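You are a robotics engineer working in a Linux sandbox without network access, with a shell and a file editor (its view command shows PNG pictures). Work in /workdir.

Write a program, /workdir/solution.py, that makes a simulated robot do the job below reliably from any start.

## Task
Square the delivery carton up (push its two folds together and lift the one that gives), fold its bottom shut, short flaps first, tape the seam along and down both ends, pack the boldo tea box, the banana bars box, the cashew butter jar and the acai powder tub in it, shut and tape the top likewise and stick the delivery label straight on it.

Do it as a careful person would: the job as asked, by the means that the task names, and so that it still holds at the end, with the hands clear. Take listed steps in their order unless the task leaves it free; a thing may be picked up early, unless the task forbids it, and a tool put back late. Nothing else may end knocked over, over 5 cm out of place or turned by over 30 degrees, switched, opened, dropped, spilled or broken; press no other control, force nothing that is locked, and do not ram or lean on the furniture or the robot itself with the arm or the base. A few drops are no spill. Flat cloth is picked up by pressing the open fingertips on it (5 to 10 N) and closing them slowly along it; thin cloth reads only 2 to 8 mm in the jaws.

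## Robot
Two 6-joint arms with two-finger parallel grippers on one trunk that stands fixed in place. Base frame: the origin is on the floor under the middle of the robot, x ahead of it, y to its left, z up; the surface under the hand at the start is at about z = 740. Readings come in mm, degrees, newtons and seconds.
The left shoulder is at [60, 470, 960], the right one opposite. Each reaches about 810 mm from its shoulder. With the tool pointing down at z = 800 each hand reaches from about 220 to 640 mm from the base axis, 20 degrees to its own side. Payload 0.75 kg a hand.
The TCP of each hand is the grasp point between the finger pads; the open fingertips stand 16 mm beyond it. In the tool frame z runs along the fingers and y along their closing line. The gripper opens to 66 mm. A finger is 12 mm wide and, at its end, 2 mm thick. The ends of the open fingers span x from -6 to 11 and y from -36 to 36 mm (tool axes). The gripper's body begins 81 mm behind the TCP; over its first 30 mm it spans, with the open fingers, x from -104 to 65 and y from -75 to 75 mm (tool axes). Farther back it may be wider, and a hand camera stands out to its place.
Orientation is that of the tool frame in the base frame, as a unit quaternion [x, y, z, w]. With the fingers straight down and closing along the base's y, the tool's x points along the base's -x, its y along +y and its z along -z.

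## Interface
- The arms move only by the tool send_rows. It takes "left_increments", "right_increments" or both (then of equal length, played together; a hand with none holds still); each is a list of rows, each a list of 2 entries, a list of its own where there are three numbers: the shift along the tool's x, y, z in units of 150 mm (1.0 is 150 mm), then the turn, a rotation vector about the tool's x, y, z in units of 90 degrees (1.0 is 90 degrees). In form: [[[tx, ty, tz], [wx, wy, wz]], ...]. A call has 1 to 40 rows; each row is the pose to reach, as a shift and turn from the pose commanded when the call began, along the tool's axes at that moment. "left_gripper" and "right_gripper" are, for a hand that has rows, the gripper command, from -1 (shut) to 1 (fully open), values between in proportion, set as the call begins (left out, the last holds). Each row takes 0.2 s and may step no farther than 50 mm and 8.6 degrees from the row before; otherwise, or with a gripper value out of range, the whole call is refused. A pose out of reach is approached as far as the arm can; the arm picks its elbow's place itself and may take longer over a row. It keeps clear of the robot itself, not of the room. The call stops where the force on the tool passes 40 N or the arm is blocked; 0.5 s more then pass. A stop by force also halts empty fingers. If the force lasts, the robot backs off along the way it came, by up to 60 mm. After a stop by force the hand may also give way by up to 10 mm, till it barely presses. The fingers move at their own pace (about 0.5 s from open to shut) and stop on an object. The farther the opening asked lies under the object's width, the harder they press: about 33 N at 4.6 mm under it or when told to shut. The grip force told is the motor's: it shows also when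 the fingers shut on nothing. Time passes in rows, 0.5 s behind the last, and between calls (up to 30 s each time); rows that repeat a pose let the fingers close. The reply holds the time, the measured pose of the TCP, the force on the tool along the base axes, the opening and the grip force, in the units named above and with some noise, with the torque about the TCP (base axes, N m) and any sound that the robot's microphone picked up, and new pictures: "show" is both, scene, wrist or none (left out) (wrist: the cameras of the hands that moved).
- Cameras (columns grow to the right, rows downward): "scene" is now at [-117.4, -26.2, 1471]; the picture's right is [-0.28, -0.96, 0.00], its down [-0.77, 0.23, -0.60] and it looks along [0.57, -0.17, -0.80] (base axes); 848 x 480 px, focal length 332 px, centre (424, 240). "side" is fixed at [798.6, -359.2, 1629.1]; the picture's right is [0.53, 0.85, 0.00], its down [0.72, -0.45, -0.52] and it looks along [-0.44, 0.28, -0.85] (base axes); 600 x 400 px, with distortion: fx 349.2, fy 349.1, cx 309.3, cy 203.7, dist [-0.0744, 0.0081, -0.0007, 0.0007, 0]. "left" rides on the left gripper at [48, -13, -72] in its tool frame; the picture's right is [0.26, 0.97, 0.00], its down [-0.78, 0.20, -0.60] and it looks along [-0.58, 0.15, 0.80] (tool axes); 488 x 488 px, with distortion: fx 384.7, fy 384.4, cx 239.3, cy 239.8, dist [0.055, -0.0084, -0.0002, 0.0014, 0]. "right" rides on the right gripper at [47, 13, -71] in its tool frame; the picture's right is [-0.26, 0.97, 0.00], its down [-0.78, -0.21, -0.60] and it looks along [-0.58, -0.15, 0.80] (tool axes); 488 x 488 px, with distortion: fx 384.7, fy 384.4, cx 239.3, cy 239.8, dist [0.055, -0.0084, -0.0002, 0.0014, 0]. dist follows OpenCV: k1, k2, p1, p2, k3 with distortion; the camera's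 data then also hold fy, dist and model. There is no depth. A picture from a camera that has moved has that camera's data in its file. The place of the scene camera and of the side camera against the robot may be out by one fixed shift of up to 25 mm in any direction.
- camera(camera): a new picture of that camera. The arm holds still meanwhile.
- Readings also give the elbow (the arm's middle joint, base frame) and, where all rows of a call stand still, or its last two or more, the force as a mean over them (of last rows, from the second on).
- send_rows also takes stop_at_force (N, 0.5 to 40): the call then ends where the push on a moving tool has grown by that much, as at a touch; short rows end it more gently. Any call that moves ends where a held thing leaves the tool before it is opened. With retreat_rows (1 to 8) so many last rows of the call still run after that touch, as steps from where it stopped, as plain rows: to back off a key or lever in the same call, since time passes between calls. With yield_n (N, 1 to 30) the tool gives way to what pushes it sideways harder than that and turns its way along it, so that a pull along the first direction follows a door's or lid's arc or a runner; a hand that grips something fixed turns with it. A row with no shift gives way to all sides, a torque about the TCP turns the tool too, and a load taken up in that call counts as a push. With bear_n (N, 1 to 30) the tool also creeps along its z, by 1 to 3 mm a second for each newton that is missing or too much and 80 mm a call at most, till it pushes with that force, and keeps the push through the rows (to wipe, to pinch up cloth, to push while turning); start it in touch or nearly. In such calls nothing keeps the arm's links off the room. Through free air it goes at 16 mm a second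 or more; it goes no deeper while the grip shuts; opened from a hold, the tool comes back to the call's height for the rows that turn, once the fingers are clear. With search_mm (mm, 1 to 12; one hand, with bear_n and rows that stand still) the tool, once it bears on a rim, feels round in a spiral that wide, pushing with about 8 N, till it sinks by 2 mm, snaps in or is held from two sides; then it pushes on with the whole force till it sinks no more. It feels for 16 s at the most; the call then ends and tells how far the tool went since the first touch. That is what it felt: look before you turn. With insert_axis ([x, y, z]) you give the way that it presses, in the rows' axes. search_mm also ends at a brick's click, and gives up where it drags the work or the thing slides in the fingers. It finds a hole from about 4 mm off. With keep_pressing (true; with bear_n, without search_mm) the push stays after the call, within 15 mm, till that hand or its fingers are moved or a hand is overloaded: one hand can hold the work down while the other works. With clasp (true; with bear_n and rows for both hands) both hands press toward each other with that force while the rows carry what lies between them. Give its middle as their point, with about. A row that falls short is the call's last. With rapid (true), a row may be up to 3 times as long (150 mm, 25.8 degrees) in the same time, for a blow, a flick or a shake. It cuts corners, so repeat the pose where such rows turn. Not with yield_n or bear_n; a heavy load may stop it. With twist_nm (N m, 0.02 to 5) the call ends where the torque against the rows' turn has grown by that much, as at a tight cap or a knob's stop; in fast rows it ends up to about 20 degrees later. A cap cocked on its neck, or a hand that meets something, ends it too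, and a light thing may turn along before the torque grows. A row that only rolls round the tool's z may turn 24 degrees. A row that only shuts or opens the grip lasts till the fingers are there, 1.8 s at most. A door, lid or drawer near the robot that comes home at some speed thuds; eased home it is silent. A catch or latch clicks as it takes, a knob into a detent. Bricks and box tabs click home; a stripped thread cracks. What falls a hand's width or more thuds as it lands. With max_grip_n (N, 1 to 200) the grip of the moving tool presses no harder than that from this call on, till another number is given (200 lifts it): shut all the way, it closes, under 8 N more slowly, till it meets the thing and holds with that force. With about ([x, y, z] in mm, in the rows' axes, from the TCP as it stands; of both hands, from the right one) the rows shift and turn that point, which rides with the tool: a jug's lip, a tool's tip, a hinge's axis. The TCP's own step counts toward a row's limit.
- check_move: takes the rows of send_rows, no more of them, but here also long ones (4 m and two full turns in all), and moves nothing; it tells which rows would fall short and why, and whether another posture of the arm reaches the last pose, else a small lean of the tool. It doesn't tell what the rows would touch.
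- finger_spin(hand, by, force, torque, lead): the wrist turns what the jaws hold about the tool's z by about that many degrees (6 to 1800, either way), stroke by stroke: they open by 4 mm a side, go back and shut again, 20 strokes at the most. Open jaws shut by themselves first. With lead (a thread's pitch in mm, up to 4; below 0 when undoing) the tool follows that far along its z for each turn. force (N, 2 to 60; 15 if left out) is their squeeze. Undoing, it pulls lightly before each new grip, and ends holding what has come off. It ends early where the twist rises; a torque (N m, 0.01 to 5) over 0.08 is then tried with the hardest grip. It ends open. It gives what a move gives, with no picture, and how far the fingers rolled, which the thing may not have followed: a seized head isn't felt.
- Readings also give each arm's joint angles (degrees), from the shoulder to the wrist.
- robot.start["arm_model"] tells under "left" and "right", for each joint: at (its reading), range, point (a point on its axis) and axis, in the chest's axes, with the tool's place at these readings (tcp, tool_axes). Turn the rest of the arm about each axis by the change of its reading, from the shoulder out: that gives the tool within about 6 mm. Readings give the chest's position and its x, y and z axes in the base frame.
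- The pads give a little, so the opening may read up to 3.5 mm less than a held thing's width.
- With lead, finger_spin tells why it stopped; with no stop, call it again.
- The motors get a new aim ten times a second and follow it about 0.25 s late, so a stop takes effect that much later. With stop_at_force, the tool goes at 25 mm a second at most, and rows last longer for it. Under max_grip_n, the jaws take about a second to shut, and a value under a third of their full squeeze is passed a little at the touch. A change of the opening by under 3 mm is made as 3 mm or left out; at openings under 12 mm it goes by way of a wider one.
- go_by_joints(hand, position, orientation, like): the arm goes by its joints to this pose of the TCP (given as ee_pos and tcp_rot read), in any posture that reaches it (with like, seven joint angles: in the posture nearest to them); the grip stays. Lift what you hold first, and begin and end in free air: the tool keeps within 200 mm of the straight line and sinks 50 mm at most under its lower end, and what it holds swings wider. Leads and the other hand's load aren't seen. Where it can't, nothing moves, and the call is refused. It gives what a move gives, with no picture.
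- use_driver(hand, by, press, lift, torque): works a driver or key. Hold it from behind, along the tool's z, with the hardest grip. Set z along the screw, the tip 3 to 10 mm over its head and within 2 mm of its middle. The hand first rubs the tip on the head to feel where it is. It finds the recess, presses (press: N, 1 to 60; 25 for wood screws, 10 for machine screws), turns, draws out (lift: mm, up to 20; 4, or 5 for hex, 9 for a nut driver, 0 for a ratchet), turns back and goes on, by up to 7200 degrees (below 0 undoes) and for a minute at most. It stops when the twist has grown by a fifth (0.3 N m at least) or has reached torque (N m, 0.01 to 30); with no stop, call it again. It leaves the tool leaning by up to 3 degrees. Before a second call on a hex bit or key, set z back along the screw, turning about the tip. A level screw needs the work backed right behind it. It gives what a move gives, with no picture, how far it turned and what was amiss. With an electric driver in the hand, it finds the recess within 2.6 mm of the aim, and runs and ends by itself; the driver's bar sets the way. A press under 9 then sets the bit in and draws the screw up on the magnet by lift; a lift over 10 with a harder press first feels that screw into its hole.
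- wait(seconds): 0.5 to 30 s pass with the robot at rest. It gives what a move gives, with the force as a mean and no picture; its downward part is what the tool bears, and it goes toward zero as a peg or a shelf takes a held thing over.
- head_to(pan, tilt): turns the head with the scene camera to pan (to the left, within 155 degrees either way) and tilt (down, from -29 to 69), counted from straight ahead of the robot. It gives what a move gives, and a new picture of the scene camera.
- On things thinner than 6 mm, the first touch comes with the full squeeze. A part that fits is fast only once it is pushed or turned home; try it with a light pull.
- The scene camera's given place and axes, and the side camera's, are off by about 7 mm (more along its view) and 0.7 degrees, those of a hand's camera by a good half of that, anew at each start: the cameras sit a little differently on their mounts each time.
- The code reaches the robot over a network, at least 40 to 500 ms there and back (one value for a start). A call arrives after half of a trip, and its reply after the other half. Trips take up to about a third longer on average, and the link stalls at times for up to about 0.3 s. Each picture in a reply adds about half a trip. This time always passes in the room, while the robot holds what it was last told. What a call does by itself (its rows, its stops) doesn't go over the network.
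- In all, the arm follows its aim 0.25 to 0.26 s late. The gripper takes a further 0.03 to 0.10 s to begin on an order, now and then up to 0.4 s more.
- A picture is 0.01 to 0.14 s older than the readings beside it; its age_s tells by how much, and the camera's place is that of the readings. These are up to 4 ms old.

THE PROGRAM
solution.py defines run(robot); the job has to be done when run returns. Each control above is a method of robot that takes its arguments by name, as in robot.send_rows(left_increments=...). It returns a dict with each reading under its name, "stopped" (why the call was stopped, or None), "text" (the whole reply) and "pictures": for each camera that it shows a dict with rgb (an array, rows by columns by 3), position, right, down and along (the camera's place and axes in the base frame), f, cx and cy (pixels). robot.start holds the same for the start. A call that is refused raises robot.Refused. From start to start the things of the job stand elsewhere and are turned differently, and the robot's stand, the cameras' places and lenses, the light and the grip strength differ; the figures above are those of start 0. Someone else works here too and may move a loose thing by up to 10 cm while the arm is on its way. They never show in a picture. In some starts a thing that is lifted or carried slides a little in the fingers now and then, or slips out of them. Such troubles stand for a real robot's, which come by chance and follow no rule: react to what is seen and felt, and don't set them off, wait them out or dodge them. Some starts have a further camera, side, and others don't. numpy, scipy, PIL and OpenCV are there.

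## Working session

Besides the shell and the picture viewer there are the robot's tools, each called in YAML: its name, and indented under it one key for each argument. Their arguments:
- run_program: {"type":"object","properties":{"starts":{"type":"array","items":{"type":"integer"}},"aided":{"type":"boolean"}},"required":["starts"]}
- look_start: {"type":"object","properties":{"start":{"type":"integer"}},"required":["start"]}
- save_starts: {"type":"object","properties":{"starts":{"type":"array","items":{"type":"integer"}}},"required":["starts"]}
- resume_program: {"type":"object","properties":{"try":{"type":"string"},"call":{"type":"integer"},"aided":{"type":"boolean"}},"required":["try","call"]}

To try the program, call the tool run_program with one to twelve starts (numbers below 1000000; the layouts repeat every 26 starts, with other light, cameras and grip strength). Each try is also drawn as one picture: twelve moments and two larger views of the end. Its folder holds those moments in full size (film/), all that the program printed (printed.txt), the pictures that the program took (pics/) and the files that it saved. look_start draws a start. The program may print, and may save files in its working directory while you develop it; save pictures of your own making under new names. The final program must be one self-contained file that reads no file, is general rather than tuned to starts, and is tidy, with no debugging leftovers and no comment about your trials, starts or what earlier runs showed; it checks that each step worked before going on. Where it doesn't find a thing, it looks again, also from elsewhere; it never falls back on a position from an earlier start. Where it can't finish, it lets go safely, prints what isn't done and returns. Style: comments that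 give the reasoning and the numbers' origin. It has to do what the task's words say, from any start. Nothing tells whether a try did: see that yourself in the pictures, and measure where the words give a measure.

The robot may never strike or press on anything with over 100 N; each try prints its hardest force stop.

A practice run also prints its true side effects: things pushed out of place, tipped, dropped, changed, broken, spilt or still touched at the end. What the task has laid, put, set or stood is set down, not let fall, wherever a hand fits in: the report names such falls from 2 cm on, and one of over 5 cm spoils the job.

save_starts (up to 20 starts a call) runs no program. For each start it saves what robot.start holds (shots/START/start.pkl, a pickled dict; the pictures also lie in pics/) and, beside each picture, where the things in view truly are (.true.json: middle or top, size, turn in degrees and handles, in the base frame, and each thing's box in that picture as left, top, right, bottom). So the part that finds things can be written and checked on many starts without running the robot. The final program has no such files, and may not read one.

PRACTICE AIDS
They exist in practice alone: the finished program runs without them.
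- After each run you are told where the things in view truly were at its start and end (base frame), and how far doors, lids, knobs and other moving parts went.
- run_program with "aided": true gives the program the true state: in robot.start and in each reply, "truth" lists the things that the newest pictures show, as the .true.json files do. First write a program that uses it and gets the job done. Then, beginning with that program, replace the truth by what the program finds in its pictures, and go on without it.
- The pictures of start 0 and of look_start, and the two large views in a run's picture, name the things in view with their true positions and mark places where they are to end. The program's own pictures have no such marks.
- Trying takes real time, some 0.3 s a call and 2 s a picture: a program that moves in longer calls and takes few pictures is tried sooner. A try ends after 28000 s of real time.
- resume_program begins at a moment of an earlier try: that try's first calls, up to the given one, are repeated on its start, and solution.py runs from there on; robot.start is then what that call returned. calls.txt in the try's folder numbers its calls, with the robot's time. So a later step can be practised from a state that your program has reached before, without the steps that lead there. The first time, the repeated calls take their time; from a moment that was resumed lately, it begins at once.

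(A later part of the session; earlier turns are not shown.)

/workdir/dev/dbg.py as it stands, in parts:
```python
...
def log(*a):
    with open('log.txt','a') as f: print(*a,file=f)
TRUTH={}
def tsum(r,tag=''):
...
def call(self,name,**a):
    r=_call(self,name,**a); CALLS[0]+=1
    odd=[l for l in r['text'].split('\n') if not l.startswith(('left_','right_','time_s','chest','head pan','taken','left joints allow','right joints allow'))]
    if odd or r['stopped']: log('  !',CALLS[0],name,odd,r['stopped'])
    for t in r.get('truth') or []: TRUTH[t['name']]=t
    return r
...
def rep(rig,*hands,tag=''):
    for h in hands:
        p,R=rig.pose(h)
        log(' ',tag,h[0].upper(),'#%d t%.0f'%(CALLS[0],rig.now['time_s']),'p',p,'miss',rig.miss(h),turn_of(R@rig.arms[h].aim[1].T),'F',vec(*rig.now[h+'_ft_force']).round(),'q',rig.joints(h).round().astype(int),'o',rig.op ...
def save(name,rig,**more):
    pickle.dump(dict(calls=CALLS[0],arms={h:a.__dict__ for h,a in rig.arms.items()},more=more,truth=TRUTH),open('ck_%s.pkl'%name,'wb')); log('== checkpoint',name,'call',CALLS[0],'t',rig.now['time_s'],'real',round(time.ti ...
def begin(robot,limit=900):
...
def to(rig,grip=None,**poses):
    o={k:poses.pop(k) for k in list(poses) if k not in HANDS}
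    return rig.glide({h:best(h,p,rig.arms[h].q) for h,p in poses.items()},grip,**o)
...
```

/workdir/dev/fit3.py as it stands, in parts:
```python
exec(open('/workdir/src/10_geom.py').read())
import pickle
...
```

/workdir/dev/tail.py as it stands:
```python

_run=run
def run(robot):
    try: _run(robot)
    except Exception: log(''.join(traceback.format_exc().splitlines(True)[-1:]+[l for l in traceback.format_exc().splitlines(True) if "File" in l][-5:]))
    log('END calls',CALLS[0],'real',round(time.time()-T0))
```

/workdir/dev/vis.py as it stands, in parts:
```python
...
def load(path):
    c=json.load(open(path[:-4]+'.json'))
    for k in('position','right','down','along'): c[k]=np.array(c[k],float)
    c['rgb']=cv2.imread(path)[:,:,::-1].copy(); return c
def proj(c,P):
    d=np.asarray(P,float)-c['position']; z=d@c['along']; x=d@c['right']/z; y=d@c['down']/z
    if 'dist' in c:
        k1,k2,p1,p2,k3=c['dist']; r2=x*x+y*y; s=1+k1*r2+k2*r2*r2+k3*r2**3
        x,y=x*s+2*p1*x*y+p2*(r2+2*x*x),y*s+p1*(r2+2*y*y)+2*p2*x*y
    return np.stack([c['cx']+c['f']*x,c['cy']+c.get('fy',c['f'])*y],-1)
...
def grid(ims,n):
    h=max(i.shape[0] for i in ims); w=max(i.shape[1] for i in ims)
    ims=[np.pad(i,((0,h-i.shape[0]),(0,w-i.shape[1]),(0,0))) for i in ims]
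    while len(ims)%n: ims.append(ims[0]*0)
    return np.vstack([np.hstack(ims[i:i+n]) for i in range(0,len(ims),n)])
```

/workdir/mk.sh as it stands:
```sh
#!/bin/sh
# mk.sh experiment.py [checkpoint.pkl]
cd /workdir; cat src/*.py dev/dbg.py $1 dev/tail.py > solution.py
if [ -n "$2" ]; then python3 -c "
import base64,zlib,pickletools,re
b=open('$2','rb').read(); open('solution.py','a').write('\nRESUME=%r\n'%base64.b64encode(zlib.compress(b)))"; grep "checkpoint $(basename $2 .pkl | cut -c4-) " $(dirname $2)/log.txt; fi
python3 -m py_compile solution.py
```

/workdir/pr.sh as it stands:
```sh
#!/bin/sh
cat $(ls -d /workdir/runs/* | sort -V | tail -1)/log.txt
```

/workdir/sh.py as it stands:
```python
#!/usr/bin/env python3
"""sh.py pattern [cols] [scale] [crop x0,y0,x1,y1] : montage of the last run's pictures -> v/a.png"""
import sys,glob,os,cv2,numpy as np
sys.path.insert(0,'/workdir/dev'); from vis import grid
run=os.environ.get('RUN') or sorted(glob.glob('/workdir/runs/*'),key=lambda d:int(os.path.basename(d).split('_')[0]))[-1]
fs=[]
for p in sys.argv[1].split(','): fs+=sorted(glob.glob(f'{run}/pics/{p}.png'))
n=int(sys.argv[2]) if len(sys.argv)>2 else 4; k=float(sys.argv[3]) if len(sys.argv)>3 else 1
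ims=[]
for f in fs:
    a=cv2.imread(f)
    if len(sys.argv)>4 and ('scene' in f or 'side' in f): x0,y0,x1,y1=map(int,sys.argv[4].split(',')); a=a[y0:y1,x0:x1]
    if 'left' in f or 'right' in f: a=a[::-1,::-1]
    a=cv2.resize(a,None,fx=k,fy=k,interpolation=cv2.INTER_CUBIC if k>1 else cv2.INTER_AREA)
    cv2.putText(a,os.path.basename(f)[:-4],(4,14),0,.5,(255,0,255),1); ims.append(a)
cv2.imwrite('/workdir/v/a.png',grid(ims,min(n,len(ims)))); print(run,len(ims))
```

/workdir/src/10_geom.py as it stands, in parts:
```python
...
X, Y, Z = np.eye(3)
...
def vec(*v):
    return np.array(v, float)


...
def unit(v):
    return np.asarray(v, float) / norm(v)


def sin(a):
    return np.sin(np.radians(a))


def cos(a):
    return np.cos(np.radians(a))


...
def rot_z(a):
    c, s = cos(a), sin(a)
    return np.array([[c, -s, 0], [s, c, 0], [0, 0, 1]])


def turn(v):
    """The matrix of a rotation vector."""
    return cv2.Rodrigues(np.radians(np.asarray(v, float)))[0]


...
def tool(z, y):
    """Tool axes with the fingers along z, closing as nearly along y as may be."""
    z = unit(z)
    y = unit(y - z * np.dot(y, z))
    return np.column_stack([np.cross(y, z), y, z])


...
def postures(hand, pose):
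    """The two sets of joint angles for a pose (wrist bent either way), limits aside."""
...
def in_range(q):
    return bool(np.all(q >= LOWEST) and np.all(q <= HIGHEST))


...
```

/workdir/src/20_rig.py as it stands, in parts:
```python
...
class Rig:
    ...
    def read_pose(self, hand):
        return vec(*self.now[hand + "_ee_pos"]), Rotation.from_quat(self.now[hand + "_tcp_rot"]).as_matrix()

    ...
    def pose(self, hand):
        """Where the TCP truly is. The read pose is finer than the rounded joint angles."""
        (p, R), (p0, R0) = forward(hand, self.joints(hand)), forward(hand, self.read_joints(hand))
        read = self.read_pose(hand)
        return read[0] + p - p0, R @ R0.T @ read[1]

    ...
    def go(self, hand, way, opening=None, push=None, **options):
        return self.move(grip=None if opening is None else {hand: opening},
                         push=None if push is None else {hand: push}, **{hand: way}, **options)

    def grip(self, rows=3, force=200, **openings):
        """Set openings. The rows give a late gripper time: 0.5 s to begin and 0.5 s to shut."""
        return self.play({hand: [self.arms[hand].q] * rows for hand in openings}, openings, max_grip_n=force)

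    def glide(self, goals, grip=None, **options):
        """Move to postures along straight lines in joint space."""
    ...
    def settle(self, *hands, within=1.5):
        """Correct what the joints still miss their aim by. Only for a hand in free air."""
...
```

```bash
cd /workdir; cat >> dev/dbg.py <<'E'
CAM={'left':(vec(48,-13,-72),vec(-.58,.15,.80)),'right':(vec(47,13,-71),vec(-.58,-.15,.80))}
def view(rig,hand,eye,target,low=790):
    c,a=CAM[hand]; a=unit(a); d=unit(target-eye); opts=[]
    for roll in range(0,360,10):
        R=turn(d*roll)@tool(d,Y+.01*X)@tool(a,Y).T; p=eye-R@c
        if min((p+R@v)[2] for v in([0,0,16],[0,75,-80],[0,-75,-80],[-110,0,-100],[64,0,-80]))<low: continue
        opts+=[(np.abs(q-rig.arms[hand].q).sum()+abs(q[3]),q) for q in postures(hand,(p,R)) if in_range(q) and q[4]>10]
    if not opts: log('no view',eye); return
    rig.glide({hand:min(opts,key=lambda o:o[0])[1]},show='wrist'); return shot(rig,hand)
def shot(rig,hand,r=None):
    c=dict((r or rig.now)['pictures'][hand]); (p,R),(p0,R0)=rig.pose(hand),rig.read_pose(hand); M=R@R0.T
    c['position']=p+M@(vec(*c['position'])-p0)
    for k in('right','down','along'): c[k]=M@vec(*c[k])
    return c
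E
cat > dev/e9.py <<'E'
def run(robot):
    rig,m=begin(robot)
    G=vec(471,-591,769); u=rot_z(13)@X; w=np.cross(Z,u); out=[]
    P=lambda a,b,z:G+u*a+w*b+Z*z
    for eye,t in(((0,0,300),(0,0,0)),((100,0,170),(100,0,0)),((-90,-15,170),(-90,-15,0)),((110,130,110),(110,10,0)),((90,-130,110),(100,0,0)),((240,30,110),(130,0,0)),((-90,110,120),(-80,-15,0)),((-90,-140,120),(-80,-15,0))):
        out.append(view(rig,'right',P(*eye),P(*t),825))
    log([t for k,t in TRUTH.items() if 'tape' in k or 'gun' in k])
    pickle.dump(out,open('gun.pkl','wb'))
E
./mk.sh dev/e9.py
```

```text
(no output)
```

run_program:
  starts: [0]
  aided: true

```text
start 0: the program ran to its end; ended at 9 s after 5 calls; force stops 0; side effects: none; picture: runs/017_start0/film.png
truly, at the start (base frame, mm): boldo tea box middle [259.0, 185.0, 770.0], turned 67.0 degrees; delivery carton inside top [339.0, -188.0, 818.0], turned -92.0 degrees; banana bars box middle [415.0, 50.0, 761.0], turned -15.0 degrees; cashew butter jar middle [389.0, 217.0, 773.0], turned 52.0 degrees; acai powder tub middle [558.0, -55.0, 777.0], turned 93.0 degrees; delivery label middle [535.0, 95.0, 815.0], turned -87.0 degrees; label feeder middle [561.0, 96.0, 777.0], turned -87.0 degrees; delivery carton back wall middle [379.0, -339.0, 751.0], turned to 178.0 degrees (shut 90.0, open 0.0); delivery carton back top flap middle [467.0, -342.0, 751.0], turned to 0.0 degrees (shut 90.0, open 0.0); delivery carton back bottom flap middle [290.0, -336.0, 751.0], turned to 0.0 degrees (shut 90.0, open 0.0); delivery carton left bottom flap middle [300.0, -152.0, 748.0], turned to 0.0 degrees (shut 90.0, open 0.0); delivery carton left wall middle [385.0, -154.0, 748.0], turned to 2.0 degrees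 (shut 90.0, open 0.0); delivery carton front top flap middle [472.0, -193.0, 742.0], turned to 0.0 degrees (shut 90.0, open 0.0); delivery carton front bottom flap middle [295.0, -187.0, 742.0], turned to 0.0 degrees (shut 90.0, open 0.0); delivery carton left top flap middle [470.0, -157.0, 748.0], turned to 0.0 degrees (shut 90.0, open 0.0); leaflet middle [736.0, -259.0, 873.0], turned -87.0 degrees
truly, at the end (base frame, mm): boldo tea box middle [259.0, 185.0, 770.0], turned 67.0 degrees; delivery carton inside top [339.0, -188.0, 818.0], turned -92.0 degrees; banana bars box middle [415.0, 50.0, 761.0], turned -15.0 degrees; cashew butter jar middle [389.0, 217.0, 773.0], turned 52.0 degrees; acai powder tub middle [558.0, -55.0, 777.0], turned 93.0 degrees; delivery label middle [535.0, 95.0, 815.0], turned -87.0 degrees; green tape gun middle [471.0, -591.0, 769.0], turned 13.0 degrees; delivery carton back wall middle [379.0, -339.0, 751.0], turned to 178.0 degrees (shut 90.0, open 0.0); delivery carton back top flap middle [467.0, -342.0, 751.0], turned to 0.0 degrees (shut 90.0, open 0.0); label feeder middle [561.0, 96.0, 777.0], turned -87.0 degrees; delivery carton back bottom flap middle [290.0, -336.0, 751.0], turned to 0.0 degrees (shut 90.0, open 0.0); delivery carton left bottom flap middle [300.0, -152.0, 748.0], turned to 0.0 degrees (shut 90.0, open 0.0); delivery carton left wall middle [385.0, -154.0, 748.0], turned to 2.0 degrees (shut 90.0, open 0.0); delivery carton left top flap middle [470.0, -157.0, 748.0], turned to 0.0 degrees (shut 90.0, open 0.0); delivery carton front bottom flap middle [295.0, -187.0, 742.0], turned to 0.0 degrees (shut 90.0, open 0.0); delivery carton front top flap middle [472.0, -193.0, 742.0], turned to 0.0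 degrees (shut 90.0, open 0.0)
truly, parts that move: delivery carton back wall turns from 90 (shut) to 0 (open) degrees: 178 at the start, 178 to 178 on the way, 178 at the end; delivery carton back top flap turns from 90 (shut) to 0 (open) degrees: 0 at the start, 0 to 0 on the way, 0 at the end; delivery carton back bottom flap turns from 90 (shut) to 0 (open) degrees: 0 at the start, 0 to 0 on the way, 0 at the end; delivery carton left bottom flap turns from 90 (shut) to 0 (open) degrees: 0 at the start, 0 to 0 on the way, 0 at the end; delivery carton left wall turns from 90 (shut) to 0 (open) degrees: 2 at the start, 2 to 2 on the way, 2 at the end; delivery carton front top flap turns from 90 (shut) to 0 (open) degrees: 0 at the start, 0 to 0 on the way, 0 at the end; delivery carton front bottom flap turns from 90 (shut) to 0 (open) degrees: 0 at the start, 0 to 0 on the way, 0 at the end; delivery carton left top flap turns from 90 (shut) to 0 (open) degrees: 0 at the start, 0 to 0 on the way, 0 at the end
```

```bash
cd /workdir; ./pr.sh; cp runs/017_start0/gun.pkl data/; ./sh.py '00[1-9]_right,01*_right' 4 0.85
```

```text
no view [ 548.9 -439.6  879. ]
no view [ 587.9 -697.4  879. ]
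no view [ 698.1 -507.8  879. ]
no view [ 358.6 -504.1  889. ]
no view [ 414.8 -747.7  889. ]
[{'name': 'green tape gun', 'centre': [471.0, -591.0, 769.0], 'size': [307.0, 125.0, 58.0], 'yaw': 13.0, 'tilt': 0, 'foot_top_z': [740.0, 798.0], 'handles': [[384.0, -630.0, 769.0]]}]
END calls 5 real 14
/workdir/runs/017_start0 3
```

View /workdir/v/a.png

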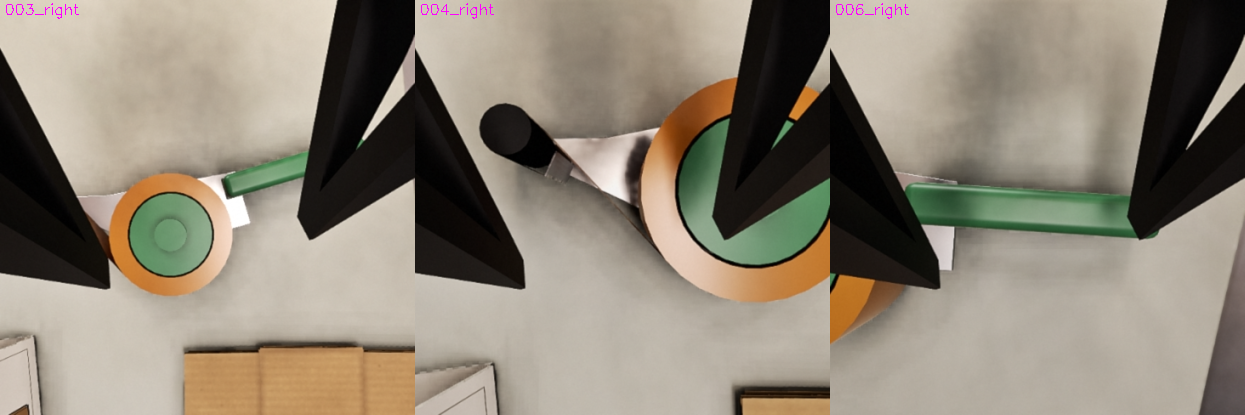

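```bash
cd /workdir; cp data/gun.pkl data/gun0.pkl; python3 - <<'E'
s=open('dev/e9.py').read()
a=s.index('    for eye,t in('); b=s.index('        out.append')
s=s[:a]+"    for eye,t in(((135,0,160),(130,0,0)),((110,90,135),(125,10,0)),((110,-100,135),(125,0,0)),((190,30,140),(130,0,0)),((-90,90,140),(-80,-15,0)),((-90,-120,140),(-80,-15,0))):\n"+s[b:].replace('825','812')
open('dev/e9.py','w').write(s)
E
./mk.sh dev/e9.py
```

```text
(no output)
```

run_program:
  starts: [0]
  aided: true

```text
start 0: the program ran to its end; ended at 21 s after 8 calls; force stops 0; side effects: none; picture: runs/018_start0/film.png
truly, at the start (base frame, mm): boldo tea box middle [259.0, 185.0, 770.0], turned 67.0 degrees; delivery carton inside top [339.0, -188.0, 818.0], turned -92.0 degrees; banana bars box middle [415.0, 50.0, 761.0], turned -15.0 degrees; cashew butter jar middle [389.0, 217.0, 773.0], turned 52.0 degrees; acai powder tub middle [558.0, -55.0, 777.0], turned 93.0 degrees; delivery label middle [535.0, 95.0, 815.0], turned -87.0 degrees; label feeder middle [561.0, 96.0, 777.0], turned -87.0 degrees; delivery carton back wall middle [379.0, -339.0, 751.0], turned to 178.0 degrees (shut 90.0, open 0.0); delivery carton back top flap middle [467.0, -342.0, 751.0], turned to 0.0 degrees (shut 90.0, open 0.0); delivery carton back bottom flap middle [290.0, -336.0, 751.0], turned to 0.0 degrees (shut 90.0, open 0.0); delivery carton left bottom flap middle [300.0, -152.0, 748.0], turned to 0.0 degrees (shut 90.0, open 0.0); delivery carton left wall middle [385.0, -154.0, 748.0], turned to 2.0 degrees (shut 90.0, open 0.0); delivery carton front top flap middle [472.0, -193.0, 742.0], turned to 0.0 degrees (shut 90.0, open 0.0); delivery carton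 front bottom flap middle [295.0, -187.0, 742.0], turned to 0.0 degrees (shut 90.0, open 0.0); delivery carton left top flap middle [470.0, -157.0, 748.0], turned to 0.0 degrees (shut 90.0, open 0.0); leaflet middle [736.0, -259.0, 873.0], turned -87.0 degrees
truly, at the end (base frame, mm): boldo tea box middle [259.0, 185.0, 770.0], turned 67.0 degrees; delivery carton inside top [339.0, -188.0, 818.0], turned -92.0 degrees; banana bars box middle [415.0, 50.0, 761.0], turned -15.0 degrees; cashew butter jar middle [389.0, 217.0, 773.0], turned 52.0 degrees; acai powder tub middle [558.0, -55.0, 777.0], turned 93.0 degrees; delivery label middle [535.0, 95.0, 815.0], turned -87.0 degrees; green tape gun middle [471.0, -591.0, 769.0], turned 13.0 degrees; label feeder middle [561.0, 96.0, 777.0], turned -87.0 degrees; delivery carton right wall middle [377.0, -375.0, 744.0], turned to 2.0 degrees (shut 90.0, open 0.0); delivery carton right top flap middle [462.0, -377.0, 744.0], turned to -0.0 degrees (shut 90.0, open 0.0); delivery carton right bottom flap middle [293.0, -372.0, 744.0], turned to -0.0 degrees (shut 90.0, open 0.0); delivery carton left bottom flap middle [300.0, -152.0, 748.0], turned to 0.0 degrees (shut 90.0, open 0.0); delivery carton left wall middle [385.0, -154.0, 748.0], turned to 2.0 degrees (shut 90.0, open 0.0); delivery carton back wall middle [379.0, -339.0, 751.0], turned to 178.0 degrees (shut 90.0, open 0.0); delivery carton back top flap middle [467.0, -342.0, 751.0], turned to 0.0 degrees (shut 90.0, open 0.0); delivery carton back bottom flap middle [290.0, -336.0, 751.0], turned to 0.0 degrees (shut 90.0, open 0.0)
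truly, parts that move: delivery carton back wall turns from 90 (shut) to 0 (open) degrees: 178 at the start, 178 to 178 on the way, 178 at the end; delivery carton back top flap turns from 90 (shut) to 0 (open) degrees: 0 at the start, 0 to 0 on the way, 0 at the end; delivery carton back bottom flap turns from 90 (shut) to 0 (open) degrees: 0 at the start, 0 to 0 on the way, 0 at the end; delivery carton left bottom flap turns from 90 (shut) to 0 (open) degrees: 0 at the start, 0 to 0 on the way, 0 at the end; delivery carton left wall turns from 90 (shut) to 0 (open) degrees: 2 at the start, 2 to 2 on the way, 2 at the end; delivery carton front top flap turns from 90 (shut) to 0 (open) degrees: 0 at the start, 0 to 0 on the way, 0 at the end; delivery carton front bottom flap turns from 90 (shut) to 0 (open) degrees: 0 at the start, 0 to 0 on the way, 0 at the end; delivery carton left top flap turns from 90 (shut) to 0 (open) degrees: 0 at the start, 0 to 0 on the way, 0 at the end
```

```bash
cd /workdir; ./pr.sh; cp runs/018_start0/gun.pkl data/; ./sh.py '00[1-9]_right,01*_right' 3 1
```

```text
[{'name': 'green tape gun', 'centre': [471.0, -591.0, 769.0], 'size': [307.0, 125.0, 58.0], 'yaw': 13.0, 'tilt': 0, 'foot_top_z': [740.0, 798.0], 'handles': [[384.0, -630.0, 769.0]]}]
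END calls 8 real 34
/workdir/runs/018_start0 6
```

View /workdir/v/a.png

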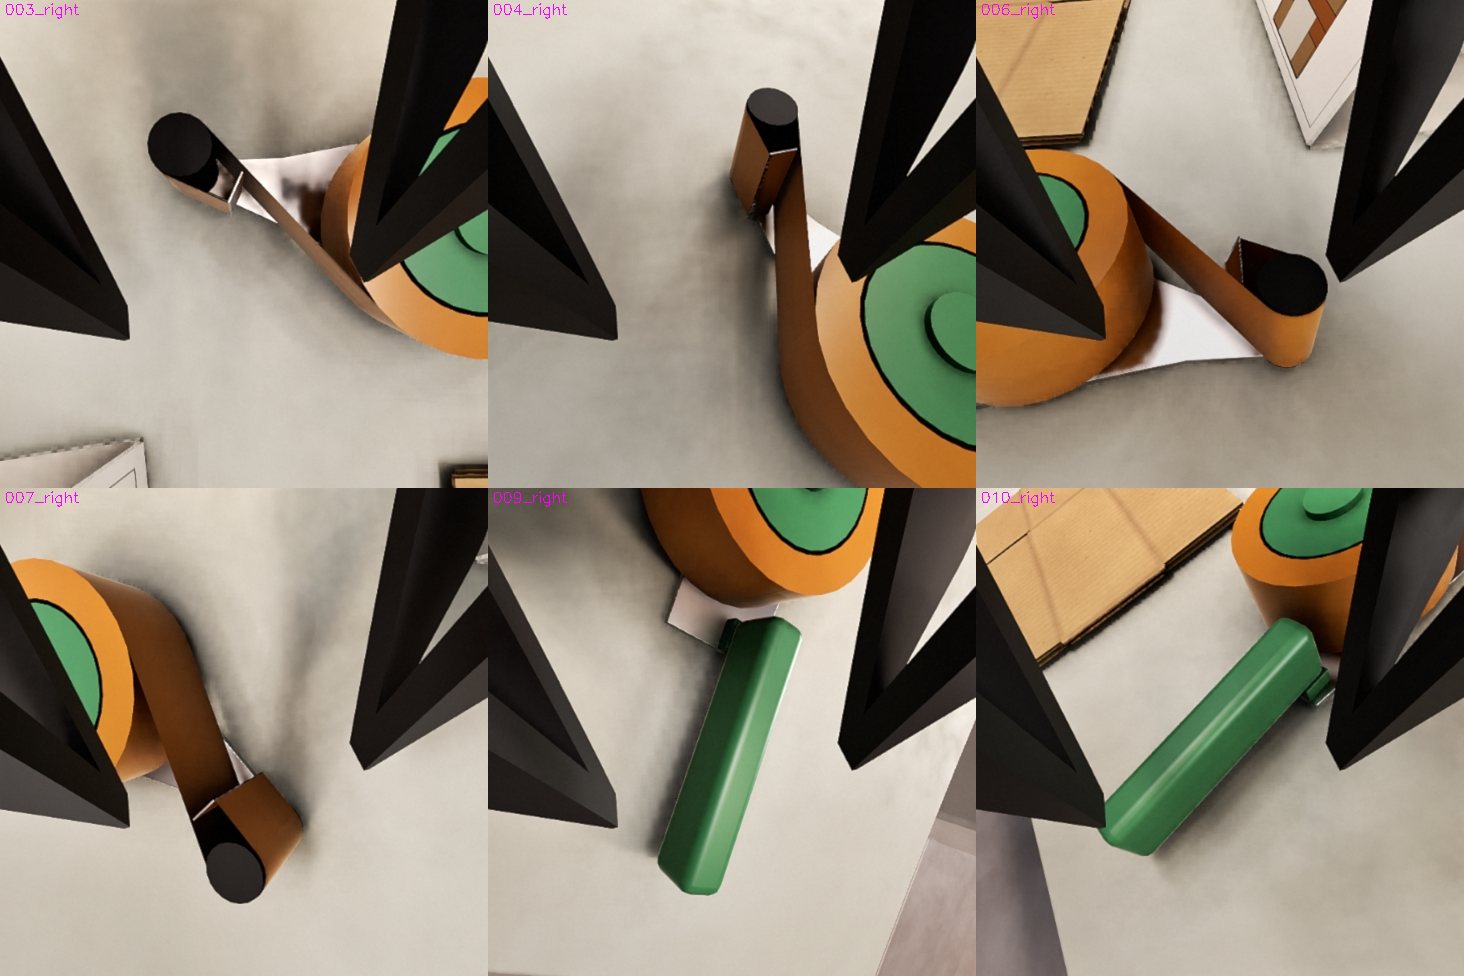

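```bash
cd /workdir; cat dev/fit.py | head -60; python3 dev/fit.py 2>&1 | tail -20
```

```text
exec(open('/workdir/dev/lib0.py').read())
import sys
from scipy.optimize import least_squares
np.set_printoptions(precision=2)
log=pickle.load(open(sys.argv[1],'rb')); R,P,R0,P0,cnt,X=pickle.load(open(sys.argv[1]+'.ba','rb'))
def tau(h,q):
    p,Rt,ax,pt=chain(h,q); ms=[(0.8,(pt[1]+pt[2])/2,2),(0.9,(pt[2]+pt[3])/2,3),(0.8,pt[3]+Rt@[-5,0,85],6)]
    return np.array([sum(m*9.81e-3*np.cross(c-pt[j],[0,0,-1])@ax[j] for m,c,n in ms if j<n) for j in range(6)])
D=[]
for i,(h,qc,r) in enumerate(log):
    if cnt[i]<30: continue
    Rt=Rot.from_quat(r[h+'_tcp_rot']).as_matrix(); pt=np.array(r[h+'_ee_pos']); q=six(r[h+'_joint angles']); p,Rf=fk(h,q)
    D.append((i,h,q,tau(h,q),Rf.T@(P0[i]-p),Rf.T@R0[i],q-qc))
def res(x,mode):
    G=rv(x[:3]); out=[]
    for i,h,q,t,mp,mR,e in D:
        y=x[7:].reshape(2,-1)[int(h=='right')]
        d=y[:6].copy()
        if 'c' in mode: d+=y[12:18]*t
        if 'b' in mode: d+=y[18:24]*np.tanh(t/0.1)
        if 'e' in mode: d+=y[24:30]*np.tanh(e/0.1)
        if 's' in mode: d+=y[30:36]*np.sin(np.radians(q))+y[36:42]*np.cos(np.radians(q))
        if 'g' in mode: d+=y[42:48]*q/100
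        p,Rt=fk(h,q+d); pc=p+Rt@(mp+y[6:9]); Rc=Rt@rv(y[9:12])@mR
        out+=list((G@(P[i]-[400,0,900])*(1+x[6]/100)+[400,0,900]+x[3:6]-pc))+list(ang(G@R[i]@Rc.T)*7)
    return np.r_[out,x*0.1]
for mode in('','c','cb','cbe'):
    s=least_squares(res,np.zeros(7+96),args=(mode,),method='lm',max_nfev=600); e=res(s.x,mode)[:6*len(D)].reshape(-1,6)
    print(mode,'rms pos',e[:,:3].std(0),'ang',e[:,3:].std(0)/7,'gauge',s.x[:7])
    for y in s.x[7:].reshape(2,-1): print('   ',*[v for v in y.reshape(-1,6) if np.abs(v).max()>1e-4])
Traceback (most recent call last):
  File "/workdir/dev/fit.py", line 5, in <module>
    log=pickle.load(open(sys.argv[1],'rb')); R,P,R0,P0,cnt,X=pickle.load(open(sys.argv[1]+'.ba','rb'))
                         ~~~~~~~~^^^
IndexError: list index out of range
```

```bash
cd /workdir; sed -i "s/for mode in('','c','cb','cbe')/for mode in('',)/" dev/fit.py; timeout 300 python3 dev/fit.py data/cal0.pkl 2>&1 | tail -4
```

```text
 rms pos [0.46 0.47 0.41] ang [0.06 0.06 0.05] gauge [-0.36 -0.31 -0.8  -0.74 -4.54 -1.62  2.53]
    [ 0.45  0.07  0.29 -1.91  0.44 -0.89] [-5.75  0.08  3.55 -0.01 -0.62  0.8 ]
    [-0.29  0.12 -0.    1.63  0.19 -0.12] [ 8.36  1.39 -8.04 -0.01 -0.07 -0.59]
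```

```bash
cd /workdir; cat > dev/gunplan.py <<'E'
import pickle,sys,numpy as np,cv2
sys.path.insert(0,'dev'); from vis import *
exec(open('src/10_geom.py').read())
D=pickle.load(open('data/gun0.pkl','rb'))[:3]+pickle.load(open('data/gun.pkl','rb')); ims=[]
A=np.column_stack([unit([-0.26,.97,0]),unit([-.78,-.21,-.6]),unit([-.58,-.15,.8])])
for c in D:
    R=np.column_stack([c['right'],c['down'],c['along']])@np.linalg.inv(A); c['position']=c['position']+R@vec(8.36,1.39,-8.04)
G=vec(471,-591,0); u=rot_z(13)@X; w=np.cross(Z,u)
def plan(c,z,us,ws,s):
    uu,ww=np.meshgrid(np.arange(*us,1/s),np.arange(ws[1],ws[0],-1/s))
    uv=proj(c,G+Z*z+uu[...,None]*u+ww[...,None]*w).astype(np.float32)
    a=cv2.remap(c['rgb'][:,:,::-1].copy(),uv[...,0],uv[...,1],cv2.INTER_CUBIC); a=(255*(a/255.)**.7).astype(np.uint8)
    for i in range(us[0],us[1],10):
        if i%20==0: cv2.putText(a,str(i),(s*(i-us[0])-10,12),0,.35,(255,0,0))
        for j in range(ws[0],ws[1],10):
            cv2.circle(a,(s*(i-us[0]),s*(ws[1]-j)),1,(0,0,255) if j else (0,255,0),-1)
    return a
top=np.hstack([plan(D[3],794,(90,180),(-40,50),5),plan(D[2],781,(-180,0),(-50,40),5)])
b=plan(D[0],794,(-120,150),(-70,80),3); b=np.pad(b,((0,0),(0,top.shape[1]-b.shape[1]),(0,0)))
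cv2.imwrite('v/a.png',np.vstack([top,b]))
E
python3 dev/gunplan.py
```

```text
(no output)
```

View /workdir/v/a.png

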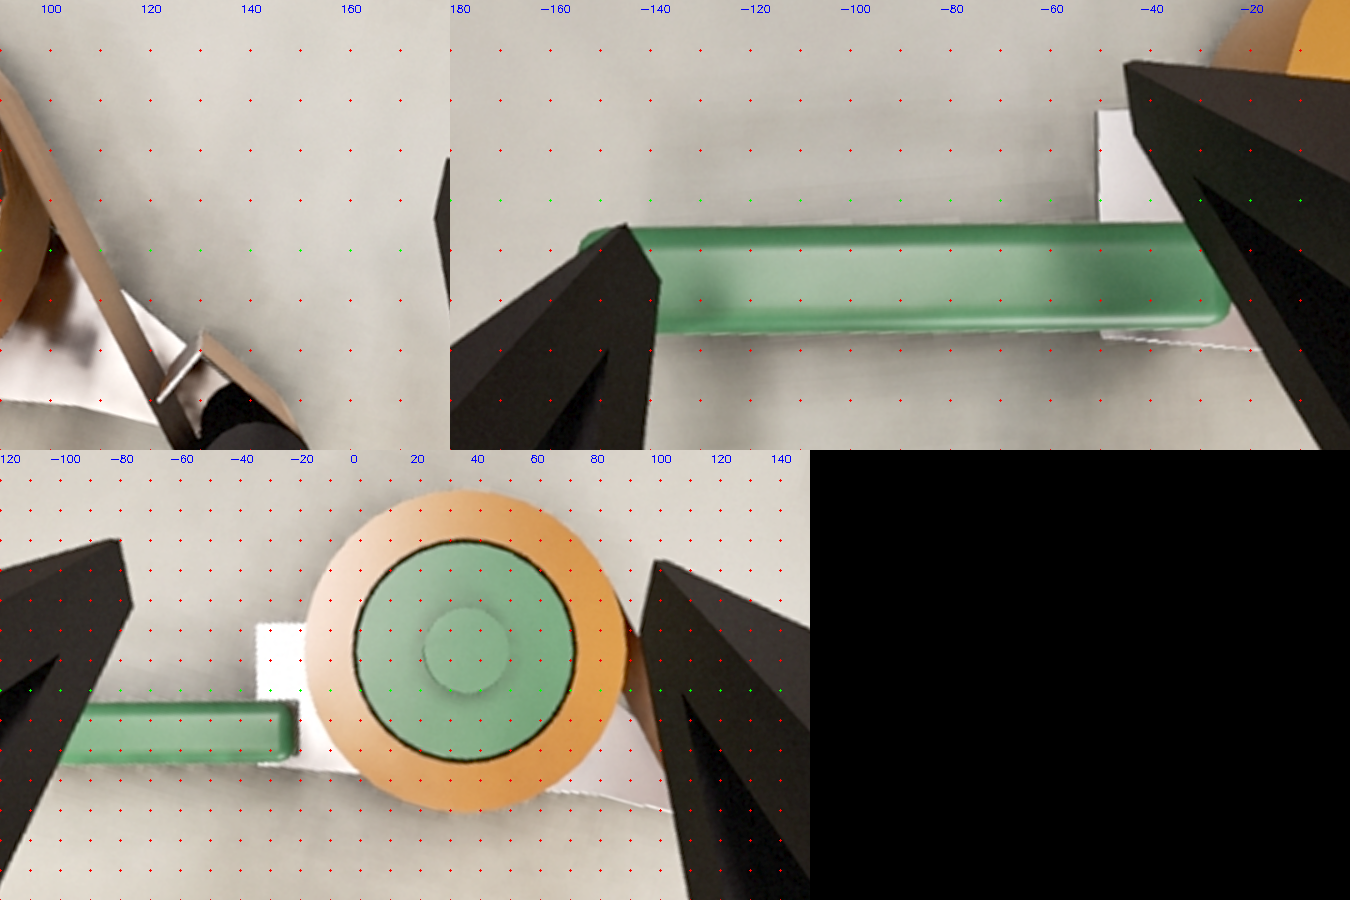

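```bash
cd /workdir
cat > dev/lay.py <<'E'
import json,glob,sys,numpy as np,cv2
sys.path.insert(0,'dev'); from vis import *
ims=[]
for s in range(26):
    c=load(f'shots/{s}/pics/000_scene.png'); k=6.5
    a=top(c,740,(100,850),(-850,600),k); a=(a*.6+90).astype(np.uint8); T={}
    for f in glob.glob(f'shots/{s}/pics/*.true.json'):
        for t in json.load(open(f))['things']: T[t['name']]=t
    px=lambda p:(int((600-p[1])/k),int((850-p[0])/k))
    def box(c,sz,yaw,col):
        R=np.array([[np.cos(np.radians(yaw)),np.sin(np.radians(yaw))],[-np.sin(np.radians(yaw)),np.cos(np.radians(yaw))]])
        cv2.polylines(a,[np.array([px(np.array(c[:2])+np.array([i*sz[0]/2,j*sz[1]/2])@R) for i,j in((1,1),(1,-1),(-1,-1),(-1,1))])],True,col,1)
    for n,t in T.items():
        if 'size' in t and 'centre' in t and 'carton' not in n: box(t['centre'],t['size'],t['yaw'],(0,0,255) if 'lab' in n or 'leaf' in n else (255,0,0))
    for x in(200,400,600):
        for y in(-400,-200,0,200,400): cv2.circle(a,px((x,y)),1,(0,0,0) if y else (0,160,0),-1)
    cv2.putText(a,str(s),(2,12),0,.45,(255,0,255),1); ims.append(np.pad(a,((1,1),(1,1),(0,0))))
cv2.imwrite('v/a.png',cv2.resize(grid(ims,4),None,fx=1.6,fy=1.6))
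E
python3 dev/lay.py
```

```text
(no output)
```

View /workdir/v/a.png

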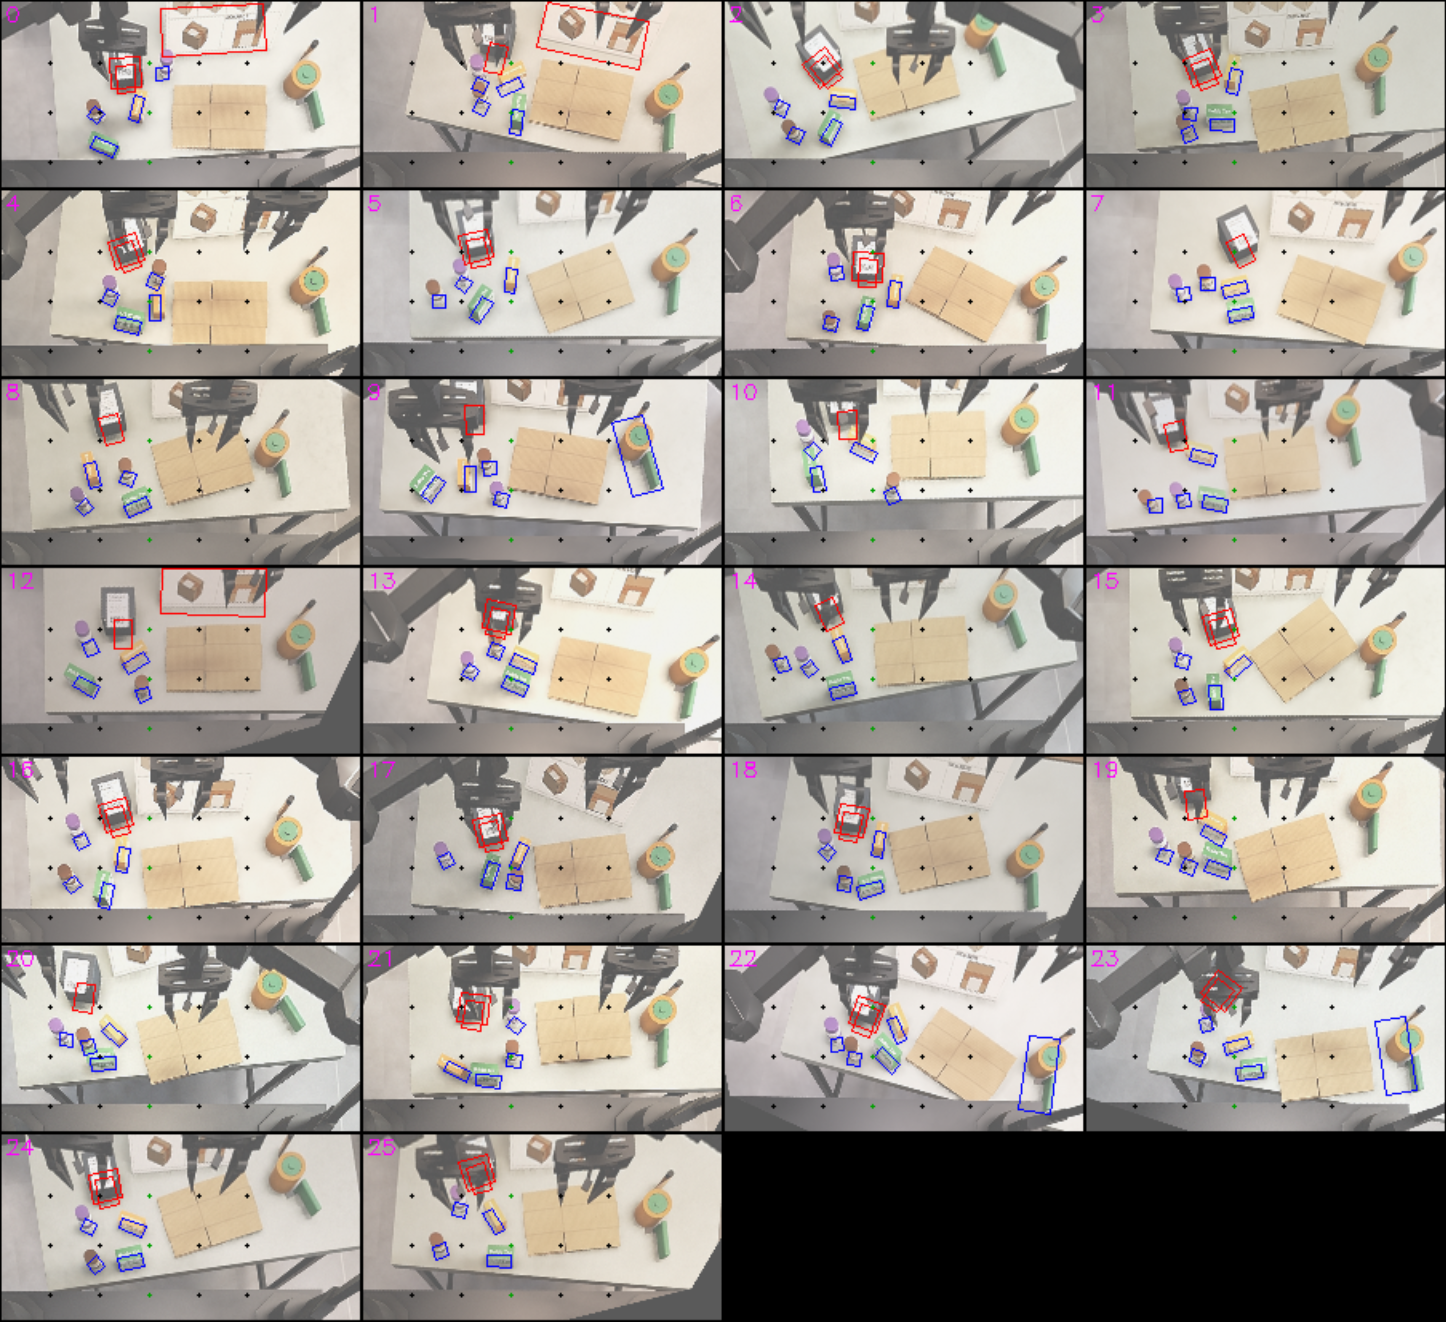

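```bash
cd /workdir; cat >> dev/dbg.py <<'E'
def gunpose(roller,T,h,off=vec(185.5,-31.5,0)):
    u=-(T*cos(h)+Z*sin(h)); a=np.cross(Z,T); w=np.cross(a,u)
    return roller-u*off[0]-w*off[1]-a*off[2],np.column_stack([-u,w,-a])
def gtrue(rig,tag=''):
    t=[t for t in rig.now.get('truth') or [] if 'gun' in t['name']]; p,R=rig.pose('right')
    log('  GUN',tag,[(R.T@(vec(*t['centre'])-p),R.T@(vec(*t['handles'][0])-p)) for t in t],[t for t in rig.now.get('truth') or [] if 'tape' in t['name'] and 'gun' not in t['name']])
E
cat > dev/e10.py <<'E'
def run(robot):
    rig,m=begin(robot)
    G=vec(471,-591,769); u=rot_z(13)@X; w=np.cross(Z,u); R=np.column_stack([-u,w,-Z]); g=G-45*u-18*w
    to(rig,right=(g+100*Z,R),grip=dict(right=45)); rig.settle('right')
    rig.go('right',(g,R),pace=20); rep(rig,'right')
    rig.grip(right=0); rep(rig,'right'); rig.arms['right'].load=.35
    rig.go('right',[(g+20*Z,R),(g+150*Z,R)],pace=[6,20],show='both'); rep(rig,'right'); gtrue(rig)
    T=rot_z(-30)@-X; S=vec(480,-200,752.5+13)
    P=gunpose(S+Z*100,T,75); q=[q for q in postures('right',P) if q[4]<0][0]; log(q)
    rig.glide({'right':q},show='both'); rep(rig,'right'); gtrue(rig)
    view(rig,'left',vec(470,-20,930),S+T*50+Z*20)
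    save('gun',rig)
    rig.settle('right')
    for z in(30,10,4,0,-4):
        rig.go('right',gunpose(S+Z*z,T,75),pace=15); rep(rig,'right',tag=z)
    rig.call('camera',camera='left')
    for d in(30,100):
        rig.go('right',gunpose(S-Z*4+T*d,T,75),pace=10,show='scene'); rep(rig,'right',tag=d); gtrue(rig); tsum(rig.now)
    rig.call('camera',camera='left')
    save('laid',rig)
    for h in(110,130,140):
        rig.go('right',gunpose(S+Z*(-3 if h<135 else 17)+T*100,T,h),pace=12,show='scene'); rep(rig,'right',tag=h); gtrue(rig); rig.call('camera',camera='left')
    rig.go('right',gunpose(S+Z*50+T*120,T,140),pace=12,show='scene'); rep(rig,'right'); gtrue(rig); tsum(rig.now); rig.call('camera',camera='left')
E
./mk.sh dev/e10.py
```

```text
(no output)
```

run_program:
  starts: [0]
  aided: true

```text
start 0: the program ran to its end; ended at 12 s after 9 calls; force stops 0; side effects: ord gun is still touched; picture: runs/019_start0/film.png
truly, at the start (base frame, mm): boldo tea box middle [259.0, 185.0, 770.0], turned 67.0 degrees; delivery carton inside top [339.0, -188.0, 818.0], turned -92.0 degrees; banana bars box middle [415.0, 50.0, 761.0], turned -15.0 degrees; cashew butter jar middle [389.0, 217.0, 773.0], turned 52.0 degrees; acai powder tub middle [558.0, -55.0, 777.0], turned 93.0 degrees; delivery label middle [535.0, 95.0, 815.0], turned -87.0 degrees; label feeder middle [561.0, 96.0, 777.0], turned -87.0 degrees; delivery carton back wall middle [379.0, -339.0, 751.0], turned to 178.0 degrees (shut 90.0, open 0.0); delivery carton back top flap middle [467.0, -342.0, 751.0], turned to 0.0 degrees (shut 90.0, open 0.0); delivery carton back bottom flap middle [290.0, -336.0, 751.0], turned to 0.0 degrees (shut 90.0, open 0.0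); delivery carton left bottom flap middle [300.0, -152.0, 748.0], turned to 0.0 degrees (shut 90.0, open 0.0); delivery carton left wall middle [385.0, -154.0, 748.0], turned to 2.0 degrees (shut 90.0, open 0.0); delivery carton front top flap middle [472.0, -193.0, 742.0], turned to 0.0 degrees (shut 90.0, open 0.0); delivery carton front bottom flap middle [295.0, -187.0, 742.0], turned to 0.0 degrees (shut 90.0, open 0.0); delivery carton left top flap middle [470.0, -157.0, 748.0], turned to 0.0 degrees (shut 90.0, open 0.0); leaflet middle [736.0, -259.0, 873.0], turned -87.0 degrees
truly, at the end (base frame, mm): boldo tea box middle [259.0, 185.0, 770.0], turned 67.0 degrees; delivery carton inside top [339.0, -188.0, 818.0], turned -92.0 degrees; banana bars box middle [415.0, 50.0, 761.0], turned -15.0 degrees; cashew butter jar middle [389.0, 217.0, 773.0], turned 52.0 degrees; acai powder tub middle [558.0, -55.0, 777.0], turned 93.0 degrees; delivery label middle [535.0, 95.0, 815.0], turned -87.0 degrees; green tape gun middle [468.0, -595.0, 917.0], turned 13.0 degrees; label feeder middle [561.0, 96.0, 777.0], turned -87.0 degrees; delivery carton back top flap middle [467.0, -342.0, 751.0], turned to 0.0 degrees (shut 90.0, open 0.0); delivery carton back wall middle [379.0, -339.0, 751.0], turned to 178.0 degrees (shut 90.0, open 0.0); delivery carton left bottom flap middle [300.0, -152.0, 748.0], turned to 0.0 degrees (shut 90.0, open 0.0); delivery carton left wall middle [385.0, -154.0, 748.0], turned to 2.0 degrees (shut 90.0, open 0.0); delivery carton back bottom flap middle [290.0, -336.0, 751.0], turned to 0.0 degrees (shut 90.0, open 0.0); delivery carton left top flap middle [470.0, -157.0, 748.0], turned to 0.0 degrees (shut 90.0, open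 0.0); delivery carton front bottom flap middle [295.0, -187.0, 742.0], turned to 0.0 degrees (shut 90.0, open 0.0); delivery carton front top flap middle [472.0, -193.0, 742.0], turned to 0.0 degrees (shut 90.0, open 0.0)
truly, parts that move: delivery carton back wall turns from 90 (shut) to 0 (open) degrees: 178 at the start, 178 to 178 on the way, 178 at the end; delivery carton back top flap turns from 90 (shut) to 0 (open) degrees: 0 at the start, 0 to 0 on the way, 0 at the end; delivery carton back bottom flap turns from 90 (shut) to 0 (open) degrees: 0 at the start, 0 to 0 on the way, 0 at the end; delivery carton left bottom flap turns from 90 (shut) to 0 (open) degrees: 0 at the start, 0 to 0 on the way, 0 at the end; delivery carton left wall turns from 90 (shut) to 0 (open) degrees: 2 at the start, 2 to 2 on the way, 2 at the end; delivery carton front top flap turns from 90 (shut) to 0 (open) degrees: 0 at the start, 0 to 0 on the way, 0 at the end; delivery carton front bottom flap turns from 90 (shut) to 0 (open) degrees: 0 at the start, 0 to 0 on the way, 0 at the end; delivery carton left top flap turns from 90 (shut) to 0 (open) degrees: 0 at the start, 0 to 0 on the way, 0 at the end
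```

```bash
cd /workdir; ./pr.sh; ./sh.py '0[1-9]?_left,00[1-9]_left' 4 .7; cp v/a.png v/b.png;  ./sh.py '00[1-9]_scene,0[1-9]?_scene' 4 1.1 330,40,650,310; python3 -c "
import cv2,sys; sys.path.insert(0,'dev'); from vis import *
a,b=cv2.imread('v/a.png'),cv2.imread('v/b.png'); w=min(a.shape[1],b.shape[1]); cv2.imwrite('v/a.png',np.vstack([a[:,:w],b[:,:w]]))"
```

```text
   R #6 t8 p [ 431.  -620.7  768.6] miss [-0.2 -2.  -0.4] [-0.4  0.1 -0.3] F [ 1. -1.  3.] q [-22  30 108  -1  42 -34] o 45.0
   R #7 t9 p [ 431.2 -620.1  768.1] miss [-0.  -1.4 -0.9] [-0.4 -0.  -0.2] F [ 4. -2.  5.] q [-22  30 109   0  42 -34] o 21.9
   R #8 t12 p [ 427.5 -619.5  917.5] miss [-3.7 -0.9 -1.5] [-0.1  0.8 -0.2] F [  2.  -1. -11.] q [-22  13 101   0  67 -35] o 21.7
  GUN  [(array([-44.9,  15. ,  -0.2]), array([48.6, -3.8, -1.8]))] []
[  19.1    7.1  124.   -52.7  -55.3 -158.2]
<run_path>.Trouble: the right arm refuses a joint move: it found no way there; nothing moved
  File "solution.py", line 473, in run
  File "solution.py", line 456, in run
  File "solution.py", line 335, in glide
  File "solution.py", line 248, in swing

END calls 8 real 26
/workdir/runs/019_start0 1Traceback (most recent call last):
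  File "/workdir/./sh.py", line 16, in <module>
    cv2.imwrite('/workdir/v/a.png',grid(ims,min(n,len(ims)))); print(run,len(ims))
                                   ~~~~^^^^^^^^^^^^^^^^^^^^^
  File "/workdir/dev/vis.py", line 17, in grid
    h=max(i.shape[0] for i in ims); w=max(i.shape[1] for i in ims)
ValueError: max() iterable argument is empty
```

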